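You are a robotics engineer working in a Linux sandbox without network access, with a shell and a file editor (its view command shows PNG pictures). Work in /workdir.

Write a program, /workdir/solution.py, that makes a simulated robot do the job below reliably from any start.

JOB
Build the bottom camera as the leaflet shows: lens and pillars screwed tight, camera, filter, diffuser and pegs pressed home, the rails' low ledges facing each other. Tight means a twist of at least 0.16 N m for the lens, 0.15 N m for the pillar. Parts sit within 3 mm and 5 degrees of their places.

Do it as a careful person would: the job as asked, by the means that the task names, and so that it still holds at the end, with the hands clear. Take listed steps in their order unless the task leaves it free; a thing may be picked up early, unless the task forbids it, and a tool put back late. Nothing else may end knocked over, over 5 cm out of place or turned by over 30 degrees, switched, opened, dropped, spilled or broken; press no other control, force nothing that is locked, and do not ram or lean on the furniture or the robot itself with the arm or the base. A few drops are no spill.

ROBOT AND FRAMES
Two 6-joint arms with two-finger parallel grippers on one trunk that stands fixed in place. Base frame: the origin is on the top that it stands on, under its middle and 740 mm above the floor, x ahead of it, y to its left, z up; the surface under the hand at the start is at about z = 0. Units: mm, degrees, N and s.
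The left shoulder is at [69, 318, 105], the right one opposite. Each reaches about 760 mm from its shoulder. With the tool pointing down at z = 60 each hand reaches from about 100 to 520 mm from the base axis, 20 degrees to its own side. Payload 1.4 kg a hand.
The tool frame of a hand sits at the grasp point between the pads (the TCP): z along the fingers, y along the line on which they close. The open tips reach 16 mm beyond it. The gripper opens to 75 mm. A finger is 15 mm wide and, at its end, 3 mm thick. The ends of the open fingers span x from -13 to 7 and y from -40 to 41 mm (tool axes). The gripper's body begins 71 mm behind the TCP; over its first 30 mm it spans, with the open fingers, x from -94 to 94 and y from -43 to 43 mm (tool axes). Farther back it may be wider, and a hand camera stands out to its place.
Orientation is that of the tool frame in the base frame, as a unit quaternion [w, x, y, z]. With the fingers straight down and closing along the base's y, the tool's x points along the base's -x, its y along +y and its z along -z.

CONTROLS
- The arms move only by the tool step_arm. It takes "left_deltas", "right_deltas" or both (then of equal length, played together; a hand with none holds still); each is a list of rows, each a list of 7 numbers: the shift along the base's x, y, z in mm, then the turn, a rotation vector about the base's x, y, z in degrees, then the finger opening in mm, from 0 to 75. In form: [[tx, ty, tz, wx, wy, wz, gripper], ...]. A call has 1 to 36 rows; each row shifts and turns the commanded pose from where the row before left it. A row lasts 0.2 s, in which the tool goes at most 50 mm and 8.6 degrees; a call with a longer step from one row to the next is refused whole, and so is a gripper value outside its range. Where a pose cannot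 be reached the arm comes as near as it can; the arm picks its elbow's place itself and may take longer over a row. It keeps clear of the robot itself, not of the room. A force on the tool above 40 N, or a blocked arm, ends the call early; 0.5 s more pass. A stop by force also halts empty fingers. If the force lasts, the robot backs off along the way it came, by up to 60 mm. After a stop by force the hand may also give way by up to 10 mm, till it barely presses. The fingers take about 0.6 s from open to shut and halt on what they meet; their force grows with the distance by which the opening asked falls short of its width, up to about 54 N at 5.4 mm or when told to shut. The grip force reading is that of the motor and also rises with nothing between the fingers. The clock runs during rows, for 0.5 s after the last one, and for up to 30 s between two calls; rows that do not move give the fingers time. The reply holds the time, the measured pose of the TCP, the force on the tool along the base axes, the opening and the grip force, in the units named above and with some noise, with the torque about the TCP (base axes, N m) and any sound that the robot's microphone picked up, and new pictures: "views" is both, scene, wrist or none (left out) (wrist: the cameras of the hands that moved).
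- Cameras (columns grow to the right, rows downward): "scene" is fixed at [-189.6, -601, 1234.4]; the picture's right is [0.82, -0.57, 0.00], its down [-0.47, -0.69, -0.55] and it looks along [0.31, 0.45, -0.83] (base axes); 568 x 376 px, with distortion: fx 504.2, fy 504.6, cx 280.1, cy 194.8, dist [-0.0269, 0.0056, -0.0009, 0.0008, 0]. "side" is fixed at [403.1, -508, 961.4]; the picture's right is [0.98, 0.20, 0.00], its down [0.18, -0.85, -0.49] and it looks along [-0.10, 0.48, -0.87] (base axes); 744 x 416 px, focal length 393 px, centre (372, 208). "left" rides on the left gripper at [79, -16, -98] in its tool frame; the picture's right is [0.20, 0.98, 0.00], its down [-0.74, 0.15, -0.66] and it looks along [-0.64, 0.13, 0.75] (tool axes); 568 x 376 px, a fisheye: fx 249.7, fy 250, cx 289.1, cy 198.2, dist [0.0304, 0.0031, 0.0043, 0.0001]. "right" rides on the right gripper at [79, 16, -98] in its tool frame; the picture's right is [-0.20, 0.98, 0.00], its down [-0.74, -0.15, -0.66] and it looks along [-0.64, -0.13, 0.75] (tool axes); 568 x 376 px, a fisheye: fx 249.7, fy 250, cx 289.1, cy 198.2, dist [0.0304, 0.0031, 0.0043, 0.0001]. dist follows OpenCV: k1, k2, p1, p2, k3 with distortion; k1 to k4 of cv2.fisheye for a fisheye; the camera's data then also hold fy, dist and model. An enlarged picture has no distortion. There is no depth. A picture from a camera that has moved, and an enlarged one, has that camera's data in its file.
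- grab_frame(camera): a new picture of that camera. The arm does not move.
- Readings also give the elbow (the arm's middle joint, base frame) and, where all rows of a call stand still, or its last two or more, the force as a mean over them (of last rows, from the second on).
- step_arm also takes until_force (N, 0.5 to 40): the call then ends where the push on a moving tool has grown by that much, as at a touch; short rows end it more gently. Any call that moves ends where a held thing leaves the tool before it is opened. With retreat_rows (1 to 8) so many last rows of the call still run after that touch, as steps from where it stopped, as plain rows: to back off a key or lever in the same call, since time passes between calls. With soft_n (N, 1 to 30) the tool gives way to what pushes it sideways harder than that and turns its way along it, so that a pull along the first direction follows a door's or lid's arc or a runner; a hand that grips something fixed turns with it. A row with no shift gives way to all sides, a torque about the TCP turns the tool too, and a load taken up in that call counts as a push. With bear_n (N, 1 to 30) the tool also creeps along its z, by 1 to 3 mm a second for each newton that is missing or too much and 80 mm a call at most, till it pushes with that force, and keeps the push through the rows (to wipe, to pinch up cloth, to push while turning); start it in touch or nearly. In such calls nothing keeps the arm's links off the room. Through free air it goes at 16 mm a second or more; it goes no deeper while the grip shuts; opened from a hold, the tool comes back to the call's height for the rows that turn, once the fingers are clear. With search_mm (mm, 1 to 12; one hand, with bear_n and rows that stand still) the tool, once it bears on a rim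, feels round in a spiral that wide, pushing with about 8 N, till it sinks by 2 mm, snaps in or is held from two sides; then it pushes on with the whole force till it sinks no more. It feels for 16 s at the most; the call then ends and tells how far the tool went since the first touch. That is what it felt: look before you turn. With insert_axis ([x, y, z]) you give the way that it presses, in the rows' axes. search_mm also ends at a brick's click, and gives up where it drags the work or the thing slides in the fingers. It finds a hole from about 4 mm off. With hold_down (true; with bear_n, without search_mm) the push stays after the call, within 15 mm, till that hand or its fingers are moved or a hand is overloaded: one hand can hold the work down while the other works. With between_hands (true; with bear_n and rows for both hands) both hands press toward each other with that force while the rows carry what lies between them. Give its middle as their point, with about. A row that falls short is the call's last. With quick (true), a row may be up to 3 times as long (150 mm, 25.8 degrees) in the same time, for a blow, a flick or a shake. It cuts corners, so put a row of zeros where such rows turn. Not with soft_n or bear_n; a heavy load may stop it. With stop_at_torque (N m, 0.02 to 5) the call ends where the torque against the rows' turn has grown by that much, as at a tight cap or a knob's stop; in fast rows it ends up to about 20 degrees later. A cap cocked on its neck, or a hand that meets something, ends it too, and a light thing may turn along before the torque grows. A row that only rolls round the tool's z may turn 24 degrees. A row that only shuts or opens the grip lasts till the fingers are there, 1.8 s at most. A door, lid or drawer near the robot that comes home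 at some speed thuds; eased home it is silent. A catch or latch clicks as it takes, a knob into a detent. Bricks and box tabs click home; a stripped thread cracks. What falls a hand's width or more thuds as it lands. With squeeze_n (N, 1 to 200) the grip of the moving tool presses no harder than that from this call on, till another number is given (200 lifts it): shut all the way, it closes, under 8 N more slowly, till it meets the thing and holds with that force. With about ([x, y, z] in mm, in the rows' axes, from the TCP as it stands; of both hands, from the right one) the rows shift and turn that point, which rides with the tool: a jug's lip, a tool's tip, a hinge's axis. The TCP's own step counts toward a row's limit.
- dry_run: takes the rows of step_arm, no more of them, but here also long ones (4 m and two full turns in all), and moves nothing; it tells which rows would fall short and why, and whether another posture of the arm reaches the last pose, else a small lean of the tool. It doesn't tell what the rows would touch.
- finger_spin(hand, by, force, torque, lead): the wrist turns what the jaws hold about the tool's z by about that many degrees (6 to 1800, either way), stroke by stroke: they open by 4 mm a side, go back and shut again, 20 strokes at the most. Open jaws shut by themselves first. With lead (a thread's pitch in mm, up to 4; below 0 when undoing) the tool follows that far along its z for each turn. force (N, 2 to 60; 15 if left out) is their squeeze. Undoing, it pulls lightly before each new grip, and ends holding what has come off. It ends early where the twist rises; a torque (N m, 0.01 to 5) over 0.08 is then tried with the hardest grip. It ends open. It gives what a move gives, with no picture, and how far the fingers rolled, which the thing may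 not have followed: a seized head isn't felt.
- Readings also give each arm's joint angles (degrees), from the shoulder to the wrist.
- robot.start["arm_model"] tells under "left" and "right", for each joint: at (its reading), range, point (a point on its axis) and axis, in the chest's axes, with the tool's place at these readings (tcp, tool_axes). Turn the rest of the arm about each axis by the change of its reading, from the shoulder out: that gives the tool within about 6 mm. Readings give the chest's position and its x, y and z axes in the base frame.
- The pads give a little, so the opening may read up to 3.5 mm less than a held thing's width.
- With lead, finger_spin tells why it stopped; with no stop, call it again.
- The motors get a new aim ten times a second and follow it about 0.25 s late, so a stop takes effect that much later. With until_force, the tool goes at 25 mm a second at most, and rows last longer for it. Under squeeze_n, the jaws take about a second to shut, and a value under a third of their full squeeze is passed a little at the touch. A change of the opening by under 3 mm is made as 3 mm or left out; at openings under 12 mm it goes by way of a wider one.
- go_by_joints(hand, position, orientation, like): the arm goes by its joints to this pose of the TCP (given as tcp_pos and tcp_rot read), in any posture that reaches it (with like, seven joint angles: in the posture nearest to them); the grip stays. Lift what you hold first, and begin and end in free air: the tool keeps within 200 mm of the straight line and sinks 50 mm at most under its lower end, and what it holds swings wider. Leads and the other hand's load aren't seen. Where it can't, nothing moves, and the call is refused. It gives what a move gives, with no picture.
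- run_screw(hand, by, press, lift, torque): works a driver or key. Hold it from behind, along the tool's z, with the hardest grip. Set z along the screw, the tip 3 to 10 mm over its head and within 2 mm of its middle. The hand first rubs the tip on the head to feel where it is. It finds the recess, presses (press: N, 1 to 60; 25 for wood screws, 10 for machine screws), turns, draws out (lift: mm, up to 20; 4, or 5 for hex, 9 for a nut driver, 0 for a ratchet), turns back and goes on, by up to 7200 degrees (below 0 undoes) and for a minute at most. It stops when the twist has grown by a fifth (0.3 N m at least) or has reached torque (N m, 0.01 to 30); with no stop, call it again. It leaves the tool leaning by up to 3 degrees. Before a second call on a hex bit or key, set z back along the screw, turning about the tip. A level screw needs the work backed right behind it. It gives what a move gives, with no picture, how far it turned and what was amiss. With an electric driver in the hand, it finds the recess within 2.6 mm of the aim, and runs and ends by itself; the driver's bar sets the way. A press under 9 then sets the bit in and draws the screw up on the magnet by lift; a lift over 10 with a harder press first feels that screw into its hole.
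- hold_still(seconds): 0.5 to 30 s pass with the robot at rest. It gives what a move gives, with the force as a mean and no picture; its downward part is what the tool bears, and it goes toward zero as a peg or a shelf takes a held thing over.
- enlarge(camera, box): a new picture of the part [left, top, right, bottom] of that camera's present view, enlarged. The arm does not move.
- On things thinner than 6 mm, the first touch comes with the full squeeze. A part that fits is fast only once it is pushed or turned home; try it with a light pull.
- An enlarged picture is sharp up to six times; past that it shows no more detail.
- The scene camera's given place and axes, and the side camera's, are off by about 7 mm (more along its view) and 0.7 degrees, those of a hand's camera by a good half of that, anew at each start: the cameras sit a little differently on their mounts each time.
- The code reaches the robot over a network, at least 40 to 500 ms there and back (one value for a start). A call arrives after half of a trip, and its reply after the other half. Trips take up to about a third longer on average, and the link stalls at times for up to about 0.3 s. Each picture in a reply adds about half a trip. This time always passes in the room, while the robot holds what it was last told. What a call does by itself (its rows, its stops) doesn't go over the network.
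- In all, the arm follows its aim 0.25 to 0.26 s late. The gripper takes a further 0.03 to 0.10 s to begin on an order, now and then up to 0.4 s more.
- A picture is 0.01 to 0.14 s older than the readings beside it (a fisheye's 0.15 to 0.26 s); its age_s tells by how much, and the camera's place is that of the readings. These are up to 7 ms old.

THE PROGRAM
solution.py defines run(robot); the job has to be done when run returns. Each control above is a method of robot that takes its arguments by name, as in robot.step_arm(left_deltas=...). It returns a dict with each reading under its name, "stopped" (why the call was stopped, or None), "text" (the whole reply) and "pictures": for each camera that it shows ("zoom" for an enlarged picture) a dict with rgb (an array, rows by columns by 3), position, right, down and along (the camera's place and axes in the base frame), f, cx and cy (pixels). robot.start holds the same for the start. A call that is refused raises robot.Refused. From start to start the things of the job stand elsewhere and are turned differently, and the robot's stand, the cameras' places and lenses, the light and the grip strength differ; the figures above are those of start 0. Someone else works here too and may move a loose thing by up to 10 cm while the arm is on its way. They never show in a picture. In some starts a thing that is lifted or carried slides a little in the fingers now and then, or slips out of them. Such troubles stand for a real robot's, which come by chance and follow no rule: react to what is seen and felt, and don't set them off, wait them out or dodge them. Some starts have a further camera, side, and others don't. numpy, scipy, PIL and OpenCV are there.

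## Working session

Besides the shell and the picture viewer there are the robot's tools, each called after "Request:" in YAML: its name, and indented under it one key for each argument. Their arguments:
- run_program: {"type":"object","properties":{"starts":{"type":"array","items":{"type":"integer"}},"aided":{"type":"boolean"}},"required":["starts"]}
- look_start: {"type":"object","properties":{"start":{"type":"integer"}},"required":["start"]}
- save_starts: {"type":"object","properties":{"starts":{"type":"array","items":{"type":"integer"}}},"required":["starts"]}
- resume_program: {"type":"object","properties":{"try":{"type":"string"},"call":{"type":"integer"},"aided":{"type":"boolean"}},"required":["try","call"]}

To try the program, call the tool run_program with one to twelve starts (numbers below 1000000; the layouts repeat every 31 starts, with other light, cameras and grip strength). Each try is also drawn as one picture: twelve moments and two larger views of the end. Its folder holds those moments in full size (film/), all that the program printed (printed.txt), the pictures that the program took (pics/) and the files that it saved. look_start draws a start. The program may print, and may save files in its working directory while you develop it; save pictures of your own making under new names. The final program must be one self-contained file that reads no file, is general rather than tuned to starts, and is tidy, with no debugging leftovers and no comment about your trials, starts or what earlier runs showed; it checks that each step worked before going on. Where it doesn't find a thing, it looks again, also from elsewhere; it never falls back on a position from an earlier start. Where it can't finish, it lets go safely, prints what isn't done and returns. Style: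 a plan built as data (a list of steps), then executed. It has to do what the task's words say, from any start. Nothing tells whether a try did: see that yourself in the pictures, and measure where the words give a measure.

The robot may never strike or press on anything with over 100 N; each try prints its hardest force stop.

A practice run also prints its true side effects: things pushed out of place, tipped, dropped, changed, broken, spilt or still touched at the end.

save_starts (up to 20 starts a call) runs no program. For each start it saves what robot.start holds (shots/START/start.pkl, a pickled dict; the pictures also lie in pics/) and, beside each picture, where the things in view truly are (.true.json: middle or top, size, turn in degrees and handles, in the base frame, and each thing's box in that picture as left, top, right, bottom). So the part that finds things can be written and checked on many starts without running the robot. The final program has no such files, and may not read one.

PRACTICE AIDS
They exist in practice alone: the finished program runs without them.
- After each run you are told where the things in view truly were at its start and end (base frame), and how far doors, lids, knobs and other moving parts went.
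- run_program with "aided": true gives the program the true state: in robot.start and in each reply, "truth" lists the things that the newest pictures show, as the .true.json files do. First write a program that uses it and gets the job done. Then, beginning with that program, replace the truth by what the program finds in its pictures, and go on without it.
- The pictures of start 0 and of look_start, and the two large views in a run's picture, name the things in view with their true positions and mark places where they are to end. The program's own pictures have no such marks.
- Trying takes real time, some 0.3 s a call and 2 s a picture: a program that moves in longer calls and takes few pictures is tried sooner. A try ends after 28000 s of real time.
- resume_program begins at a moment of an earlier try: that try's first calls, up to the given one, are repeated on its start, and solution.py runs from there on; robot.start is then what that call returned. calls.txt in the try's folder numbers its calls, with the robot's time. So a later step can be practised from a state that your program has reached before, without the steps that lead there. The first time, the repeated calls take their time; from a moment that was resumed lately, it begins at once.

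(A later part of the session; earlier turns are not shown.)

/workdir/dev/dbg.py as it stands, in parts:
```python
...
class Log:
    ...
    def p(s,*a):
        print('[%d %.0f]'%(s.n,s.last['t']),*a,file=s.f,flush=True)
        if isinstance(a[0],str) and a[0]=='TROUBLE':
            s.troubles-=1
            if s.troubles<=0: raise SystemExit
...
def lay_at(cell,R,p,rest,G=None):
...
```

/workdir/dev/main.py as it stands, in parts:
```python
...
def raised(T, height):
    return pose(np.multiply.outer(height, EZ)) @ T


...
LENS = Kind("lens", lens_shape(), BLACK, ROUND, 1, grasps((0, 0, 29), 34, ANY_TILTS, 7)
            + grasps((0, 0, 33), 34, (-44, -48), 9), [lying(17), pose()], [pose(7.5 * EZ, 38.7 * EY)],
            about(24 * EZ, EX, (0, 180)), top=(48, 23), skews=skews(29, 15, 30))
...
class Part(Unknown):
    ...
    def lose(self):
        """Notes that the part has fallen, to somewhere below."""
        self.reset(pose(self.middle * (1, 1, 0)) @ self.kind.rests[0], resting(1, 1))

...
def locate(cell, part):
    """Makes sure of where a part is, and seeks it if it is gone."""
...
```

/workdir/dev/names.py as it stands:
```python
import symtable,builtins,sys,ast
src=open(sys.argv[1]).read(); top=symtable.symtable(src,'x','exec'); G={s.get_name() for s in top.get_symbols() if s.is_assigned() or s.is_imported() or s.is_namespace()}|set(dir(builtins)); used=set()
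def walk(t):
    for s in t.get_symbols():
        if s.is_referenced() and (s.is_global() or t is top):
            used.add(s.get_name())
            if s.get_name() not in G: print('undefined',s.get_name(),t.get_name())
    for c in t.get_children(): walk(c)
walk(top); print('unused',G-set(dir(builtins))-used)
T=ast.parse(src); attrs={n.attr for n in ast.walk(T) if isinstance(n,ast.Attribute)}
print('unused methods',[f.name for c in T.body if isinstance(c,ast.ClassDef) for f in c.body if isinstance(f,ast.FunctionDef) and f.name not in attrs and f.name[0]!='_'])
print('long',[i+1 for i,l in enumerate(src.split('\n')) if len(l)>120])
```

```bash
cd /workdir; cat solution.py; cat dev/dbg.py; wc dev/final.py dev/main.py; ls runs | tail
```

```text
import sys; sys.path.insert(0,'/workdir/dev')
from dbg import *
def run(robot):
    s=int(os.getcwd().split('start')[-1])
    if s==32: return odd(robot,[(RAIL,0,65),(LENS,0,'tilt'),(PEG,0,'lie'),(RAIL,1,180),(PILLAR,0,'pin'),(FILTER,0,'nudge'),(LENS,0,'flip'),(RAIL,0,-65),(PEG,1,'lie')],6300)
    if s==35: return odd(robot,[(RAIL,0,-65),(LENS,0,'flip'),(PILLAR,0,'low'),(PEG,0,'lie'),(RAIL,1,65),(LENS,0,'tilt'),(PILLAR,1,'nudge'),(RAIL,0,180),(PILLAR,2,'pin')],6300)
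    if s==41: with_pop(2)
    go(robot,wall=7200,troubles=10)
import sys,os,time,pickle; sys.path.insert(0,'/workdir/dev'); sys.path.insert(0,'/workdir')
os.environ['OMP_NUM_THREADS']=os.environ['OPENBLAS_NUM_THREADS']='1'
import main
from main import *
cv2.setNumThreads(1)
np.set_printoptions(precision=2,suppress=True,linewidth=200)
KINDS={'camera base':BASE,'camera':CAMERA,'lens':LENS,'lens filter':FILTER,'pillar':PILLAR,'brass peg':PEG,'carrier plate':PLATE,'ring light':LIGHT,'diffuser ring':DIFFUSER,'board rail':RAIL}
def truepose(t):
    R=turned(EZ,t['yaw'])@turned(EY,90 if t['tilt']>45 else 0); return pose(np.array(t['centre'])-R[:3,2]*t['size'][2]/2)@R
class Log:
    def __init__(s,robot):
        s.robot=robot; s.start=robot.start; s.Refused=robot.Refused; s.last=robot.start; s.n=0; s.truth=robot.start.get('truth'); s.f=open('log.txt','w'); s.g=open('texts.txt','w'); s.pic=0; s.t0=time.time(); s.wall=4200; s.troubles=99
    def p(s,*a):
        print('[%d %.0f]'%(s.n,s.last['t']),*a,file=s.f,flush=True)
        if isinstance(a[0],str) and a[0]=='TROUBLE':
            s.troubles-=1
            if s.troubles<=0: raise SystemExit
    def tr(s,p): return terr(None,s,p).split(' est')[0]
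    def rel(s,p,goal,tag=''): s.p('   REL',tag,twist(inv(goal)@p.pose),s.tr(p))
    def __getattr__(s,n):
        def f(**k):
            if time.time()-s.t0>s.wall: s.p('WALL LIMIT'); raise SystemExit
            r=getattr(s.robot,n)(**k); s.n+=1
            if 'left_tcp_pos' in r: s.last=r
            if r.get('truth'): s.truth=r['truth']
            x=[l for l in r['text'].split('\n') if not re.match(r"stops so far|(left|right)(_(tcp|force|mean|wrist|grip|grasp|joint|elbow)| joints allow)|chest|t:|truth|picture",l) and l.strip()]
            if n in('enlarge','grab_frame'): x=[]
            print(s.n,n,{a:((len(b),np.sum(b,0)[:6].round(1).tolist()) if 'deltas' in a else b) for a,b in k.items() if a!='box'},x,*[(h[0],r[h+'_joint angles'],r[h+'_force'],r[h+'_wrist_torque'],r[h+'_grip_width']) for h in ('left','right') if h+'_force' in r and (h+'_deltas' in k or k.get('hand')==h)],file=s.g,flush=True)
            if x: s.p('   TEXT',n,' | '.join(x)[:400])
            return r
        return f
def overlay(cell,arm,view,parts):
    im=np.ascontiguousarray((255*(view.rgb[:,:,::-1]/255)**.75).astype(np.uint8))
    for part in parts:
        T=inv(arm.camera_place.pose)@part.pose; P,_=part.shape.edges(inv(T)[:3,3],view.focal[0]); X=apply(T,P); X=X[view.shows(X)]
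        if len(X) and not isinstance(part.shape,Fingers): X=X[~cell.hidden(arm,X,[part])]
        for u in view.pixels(X): cv2.circle(im,tuple((u*16).astype(int)),18,(0,0,255) if part.parent is not arm else (255,0,255),-1,cv2.LINE_AA,4)
    return im
def hook(R):
    os.makedirs('ov',exist_ok=True)
    obs,fit0=Cell.observe,View.fit
    def fit(s,*a,**k): R.fit=fit0(s,*a,**k); return R.fit
    def observe(s,arm,view,part,*a,**k):
        before=inv(arm.camera_place.pose)@part.pose; t0=time.process_time()
        r=obs(s,arm,view,part,*a,**k); f=R.fit
        if f: R.p('     obs',part.kind.name,'OK ' if r else 'BAD','q%.2f v%.1f s%.0f'%(f.quality,f.share,f.surprise),difference(arm.camera_place.pose@f.pose,arm.camera_place.pose@before),'%.2fs'%(time.process_time()-t0))
        view.__dict__.setdefault('seen',[]).append(part)
        cv2.imwrite('ov/%04d.jpg'%R.n,overlay(s,arm,view,view.seen),[1,85])
        return r
    Cell.observe=observe; View.fit=fit
def terr(cell,R,part):
    T=[t for t in R.truth or [] if KINDS.get(t['name']) is part.kind]
    if not T: return 'no truth'
    c=apply(part.pose,EZ*T[0]['size'][2]/2); t=min(T,key=lambda t:norm(c-t['centre']))
    I=lambda v:np.array(v,int).tolist()
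    return f"{part.kind.name} {I(t['centre'])} yaw {I(t['yaw'])} tilt {t['tilt']} z {I(t['foot_top_z'])} est {c.round(1)} lean {lean(part.pose):.1f}"
def save(cell,R,name):
    for o in [cell]+cell.arms: o.robot=None
    pickle.dump((cell,R.n),open(f'{name}.pkl','wb'))
    for o in [cell]+cell.arms: o.robot=R
    R.p('CHECKPOINT',name)
def load(R,path):
    cell,R.n=pickle.load(open('/workdir/runs/'+path,'rb'))
    for o in [cell]+cell.arms: o.robot=R
    K={k.name:k for k in [*KINDS.values(),HOLDER]}
    for p in cell.parts: p.kind=K[p.kind.name]
    cell.__dict__.setdefault('loose',0)
    for a in cell.arms: a.cell=cell; a.__dict__.setdefault('shunned',np.zeros((0,6)))
    return cell
def part(cell,kind,k=0): return [p for p in cell.parts if p.kind.name==kind][k]
def resync(cell,R,p):
    T=[t for t in R.truth if KINDS.get(t['name']) is p.kind]
    t=min(T,key=lambda t:norm(p.middle-t['centre'])); p.reset(truepose(t),resting(1,1))
def rel(cell,R,p,goal):
    R.p('   REL',p.kind.name,twist(inv(goal)@p.pose),'|',terr(cell,R,p).split(' est')[0])
def st(R,a,tag=''):
    R.p('   ST',tag,'pos',a.pose[:3,3],'aim-read',difference(a.aim,a.read_pose()),'F',a.reading('force'),'T',a.reading('wrist_torque'),'w',a.reading('grip_width'),a.reading('grasp_force'))
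def bring(cell,R,p,goal):
    t=time.process_time(); legs=route(cell,p,goal()); R.p('ROUTE',[(a.side,n,twist(T).round()) for a,n,T in legs],round(route.cost,1),round(time.process_time()-t,1))
    for a,n,T in legs[:-1]:
        pick(cell,a,p,n); R.p(terr(cell,R,p), twist(p.value@p.kind.grasps[n].tool))
        set_down(cell,a,n,T); R.p(terr(cell,R,p))
    a,n,_=legs[-1]
    pick(cell,a,p,n); R.p(terr(cell,R,p), twist(p.value@p.kind.grasps[n].tool))
    turn=easiest_turn(cell,a,p,n,goal()); return a,n,turn,lambda h: raised(goal()@turn,h)@inv(p.value)
def report(cell,R):
    import lay; cwd=os.getcwd(); s=int(cwd.split('start')[-1])%31; os.chdir('/workdir'); T=lay.things(s); os.chdir(cwd)
    R.p('BENCH',twist(cell.bench.pose),'leaflet',cell.bench.leaflet is not None and twist(inv(cell.bench.pose)@cell.bench.leaflet)); o=[]
    for p in cell.parts:
        C=[t for t in T if KINDS.get(t['name']) is p.kind]
        if not C: o.append(f'{p.kind.name} {p.middle.round()}'); continue
        c=apply(p.pose,EZ*C[0]['size'][2]/2); t=min(C,key=lambda t:norm(c-t['centre'])); yaw=np.degrees(np.arctan2(p.pose[1,0],p.pose[0,0]))
        o.append(f"{p.kind.name} {norm(c-t['centre']):.0f}"+(f" y{(yaw-t['yaw']+90)%360-90:.0f}" if p.kind is RAIL else ''))
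    R.p('STOCK','; '.join(o))
def go(robot,resume=None,steps=None,stop=99,wall=4200,troubles=6):
    R=Log(robot); R.wall=wall; R.troubles=troubles; hook(R); t0=time.process_time(); sv0,co0=main.survey,main.carry_out
    if resume:
        cell=load(R,resume+'.pkl'); mounted=[cell.parts[i] for i in cell.mounted]
        for a in cell.arms: a.grasp=None
        main.Cell=lambda robot: cell; main.survey=lambda *a: None
    else:
        def survey(cell,stock):
            try: sv0(cell,stock)
            finally: report(cell,R)
            cell.mounted=[]; save(cell,R,'c0')
        main.survey=survey; mounted=[]
    def carry_out(cell,step,done):
        i=len(done)
        if i<len(mounted): done[mounted[i]]=step; return
        if i>=stop: raise SystemExit
        co0(cell,step,done); cell.mounted=[cell.parts.index(q) for q in done]; save(cell,R,'c%d'%(i+1))
    main.carry_out=carry_out
    try: main.run(R)
    except SystemExit: pass
    except Exception: import traceback; R.p('CRASH',traceback.format_exc()); print('CRASH')
    R.p('FINISHED cpu',round(time.process_time()-t0))
def goal_of(cell,kind,k=0):
    step=[s for s in PLAN if s.kind is kind][k%sum(s.kind is kind for s in PLAN)]
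    return (part(cell,'base').pose if step.on is BASE else goal_of(cell,step.on)[0])@step.place,step
def drops(robot,kinds,wall=1500,resume=None):
    R=Log(robot); R.wall=wall; hook(R); rng=np.random.default_rng(int(os.getcwd().split('start')[-1]))
    try:
        if resume: cell=load(R,resume+'.pkl')
        else:
            cell=Cell(R)
            try: survey(cell,STOCK)
            finally: report(cell,R)
            cell.mounted=[]; save(cell,R,'c0')
        count={}
        for kind in kinds:
            k=count[kind]=count.get(kind,-1)+1; P=[p for p in cell.parts if p.kind is kind]; p=P[k%len(P)]; goal,step=goal_of(cell,kind,k)
            for attempt in range(3):
              try:
                if attempt: recover(cell); locate(cell,p)
                a,g,T=route(cell,p,goal,step.leeway)[0]; pick(cell,a,p,g)
                T=T@easiest_turn(cell,a,p,g,T,step.leeway); way=cell.path(a,a.solve(raised(T,30)@inv(p.value)))
                share=rng.choice([0,.25,.25,.5,1]); mid=a.angles+share*(way[0]-a.angles)
                if share: a.follow([mid],35,rest=0)
                R.p('DROP',kind.name,share,p.middle); a.set_grip(g.width+7); break
              except (Trouble,R.Refused) as e: R.p('TROUBLE0',e)
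            for attempt in range(3):
              try:
                recover(cell)
                if not isinstance(p.parent,Arm): locate(cell,p)
                R.p('FOUND',terr(cell,R,p)); save(cell,R,'d%d'%R.n)
                a,g,T=route(cell,p,goal,step.leeway)[0]
                if a.held is not p: pick(cell,a,p,g)
                R.p('PICKED',terr(cell,R,p),'zdot %.2f'%p.pose[2,2])
                for T in stopovers(cell,p,cell.obstacles(a,[p],alone=True),60,also=[pose()]*(kind in (RAIL,PLATE))):
                    if np.isfinite(hold_costs(a,kind,[a.grasp],T,cell.obstacles(a,[p],alone=True)).min()): set_down(cell,a,T); break
                R.p('DONE',kind.name,a.held); break
              except (Trouble,R.Refused) as e:
                R.p('TROUBLE1',e,[(t['centre'],t['tilt']) for t in R.truth if KINDS.get(t['name']) is kind])
                if 'be found' in str(e): break
            for a in cell.arms:
                if a.held: a.set_grip(75); cell.parts.remove(a.held); a.held=None
    except SystemExit: pass
    except Exception: import traceback; R.p('CRASH',traceback.format_exc()); print('CRASH')
    R.p('FINISHED')
def lay_at(cell,R,p,rest,G=None):
    best=(np.inf,); G=G or p.kind.grasps
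    for a in cell.arms:
        ob=cell.obstacles(a,[p],alone=True)
        first=np.min([hold_costs(a,p.kind.turns,G,p.pose,ob,sk).min(1) for sk in (p.kind.skews if G[0].lay is None else STRAIGHT)],0)
        ok=np.flatnonzero(np.isfinite(first)); H=[G[i] for i in ok]
        for T in stopovers(cell,p,[rest],ob,200) if H else ():
            c=first[ok]+hold_costs(a,p.kind.turns,H,T,ob).min(1)
            if c.min()<best[0]: best=(c.min(),a,H[c.argmin()],T)
    if len(best)==1: raise Trouble('no lay')
    _,a,g,T=best; R.p('LAY',p.kind.name,round(best[0],1),a.side,twist(T).round()); pick(cell,a,p,g); set_down(cell,a,T)
def rolled(angle,h):
    T=turned(EX,angle); return raised(T,h-apply(T,RAIL.shape.corners())[:,2].min())
def truths(R,kind): return [(t['centre'],t['size'],t['yaw'],t['tilt'],t['foot_top_z']) for t in R.truth if KINDS.get(t['name']) is kind]
def odd(robot,jobs,wall=6000):
    R=Log(robot); R.wall=wall; hook(R)
    def trying(f,p,n=3):
        for attempt in range(n):
            try:
                if attempt:
                    recover(cell)
                    if p.parent not in cell.arms: locate(cell,p)
                f(); return True
            except (Trouble,R.Refused) as e: R.p('TROUBLE1',e,truths(R,p.kind))
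    try:
        cell=Cell(R)
        try: survey(cell,STOCK)
        finally: report(cell,R)
        cell.mounted=[]; save(cell,R,'c0')
        for kind,k,what in jobs:
            p=[q for q in cell.parts if q.kind is kind][k]; R.p('JOB',kind.name,what)
            def spoil():
                if p.parent in cell.arms: put_aside(cell,p.parent,p.kind.stands)
                if what in (65,-65): lay_at(cell,R,p,rolled(what,14)); p.lose()
                if what==180:
                    lay_at(cell,R,p,rolled(-65,14)); p.lose(); locate(cell,p); lay_at(cell,R,p,rolled(-148,2),[g for g in RAIL.spares if g.width==10]); p.lose()
                if what=='tilt': lay_at(cell,R,p,raised(LENS.falls[0],1)); p.lose()
                if what=='flip': lay_at(cell,R,p,LENS.rolls[1]); p.lose()
                if what=='lie': lay_at(cell,R,p,p.kind.rests[0])
            if what not in ('pin','low','nudge') and not trying(spoil,p): continue
            def right():
                if p.parent not in cell.arms:
                    locate(cell,p); R.p('FOUND',twist(p.pose),truths(R,kind))
                    if what=='nudge': nudge(cell,p); locate(cell,p); R.p('NUDGED',p.middle,truths(R,kind))
                    if what in ('lie','pin','low'):
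                        _,a,g=best_hold(cell,p,[g for g in kind.spares if what=='lie' or g.width==(7 if what=='pin' else 26)])
                        if g: R.p('FORCED SPARE'); pick(cell,a,p,g)
                free_up(cell,p); R.p('FREED',twist(p.pose),truths(R,kind)); save(cell,R,'d%d'%R.n)
                if p.parent not in cell.arms:
                    goal,step=goal_of(cell,kind,k); a,g,T=route(cell,p,goal,step.leeway)[0]; pick(cell,a,p,g)
                R.p('PICKED',twist(p.pose),truths(R,kind)); put_aside(cell,p.parent,kind.stands); R.p('DONE',kind.name,what)
            trying(right,p,4)
            for a in cell.arms:
                if a.held: a.set_grip(75); a.held.lose(); a.held=None
    except SystemExit: pass
    except Exception: import traceback; R.p('CRASH',traceback.format_exc()); print('CRASH')
    R.p('FINISHED')
def with_pop(after):
    co=main.carry_out
    def carry_out(cell,step,done):
        if len(done)==after:
            R=cell.robot; p=cell.the(LENS)
            try:
                _,a,g=best_hold(cell,p,[g for g in LENS.grasps if g.mounts]); approach(cell,a,p,g,easiest_turn(cell,a,p,g,p.pose)); shut(a,p,g); q=a.angles.copy()
                for f in (3,6,9,12):
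                    a.follow([q],5,push=-f); R.p('PULL',f,cell.loose)
                    if cell.loose: break
                ease_open(a); draw_back(a)
            except Trouble as e: R.p('TROUBLE0',e); recover(cell)
        co(cell,step,done)
    main.carry_out=carry_out
  2295  13912 112085 dev/final.py
  2311  14023 113440 dev/main.py
  4606  27935 225525 total
039_start14
039_start15
039_start33
039_start34
039_start37
039_start4
039_start40
039_start8
040_start14
040_start6
```

```bash
cd /workdir/dev; python - <<'E'
s=open('dbg.py').read()
s=s.replace("""                if what=='tilt': lay_at(cell,R,p,raised(LENS.falls[0],1)); p.lose()
                if what=='flip': lay_at(cell,R,p,LENS.rolls[1]); p.lose()
""","""                if what in ('tilt','flip'):
                    T=raised(LENS.falls[0],1) if what=='tilt' else LENS.rolls[1]
                    try: lay_at(cell,R,p,T)
                    except Trouble as e:
                        if 'no lay' not in str(e): raise
                        lay_at(cell,R,p,LENS.rests[0]); locate(cell,p); lay_at(cell,R,p,T)
                    p.lose()
""")
open('dbg.py','w').write(s)
E
python -c "import dbg; print('ok')"; python names.py final.py; python names.py main.py
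```

```text
ok
unused {'run', 'righting_grasps'}
unused methods []
long [1193, 1360, 1527, 1547, 1703]
unused {'run', 'righting_grasps'}
unused methods []
long [1193, 1360, 1528, 1548, 1705, 1996]
```

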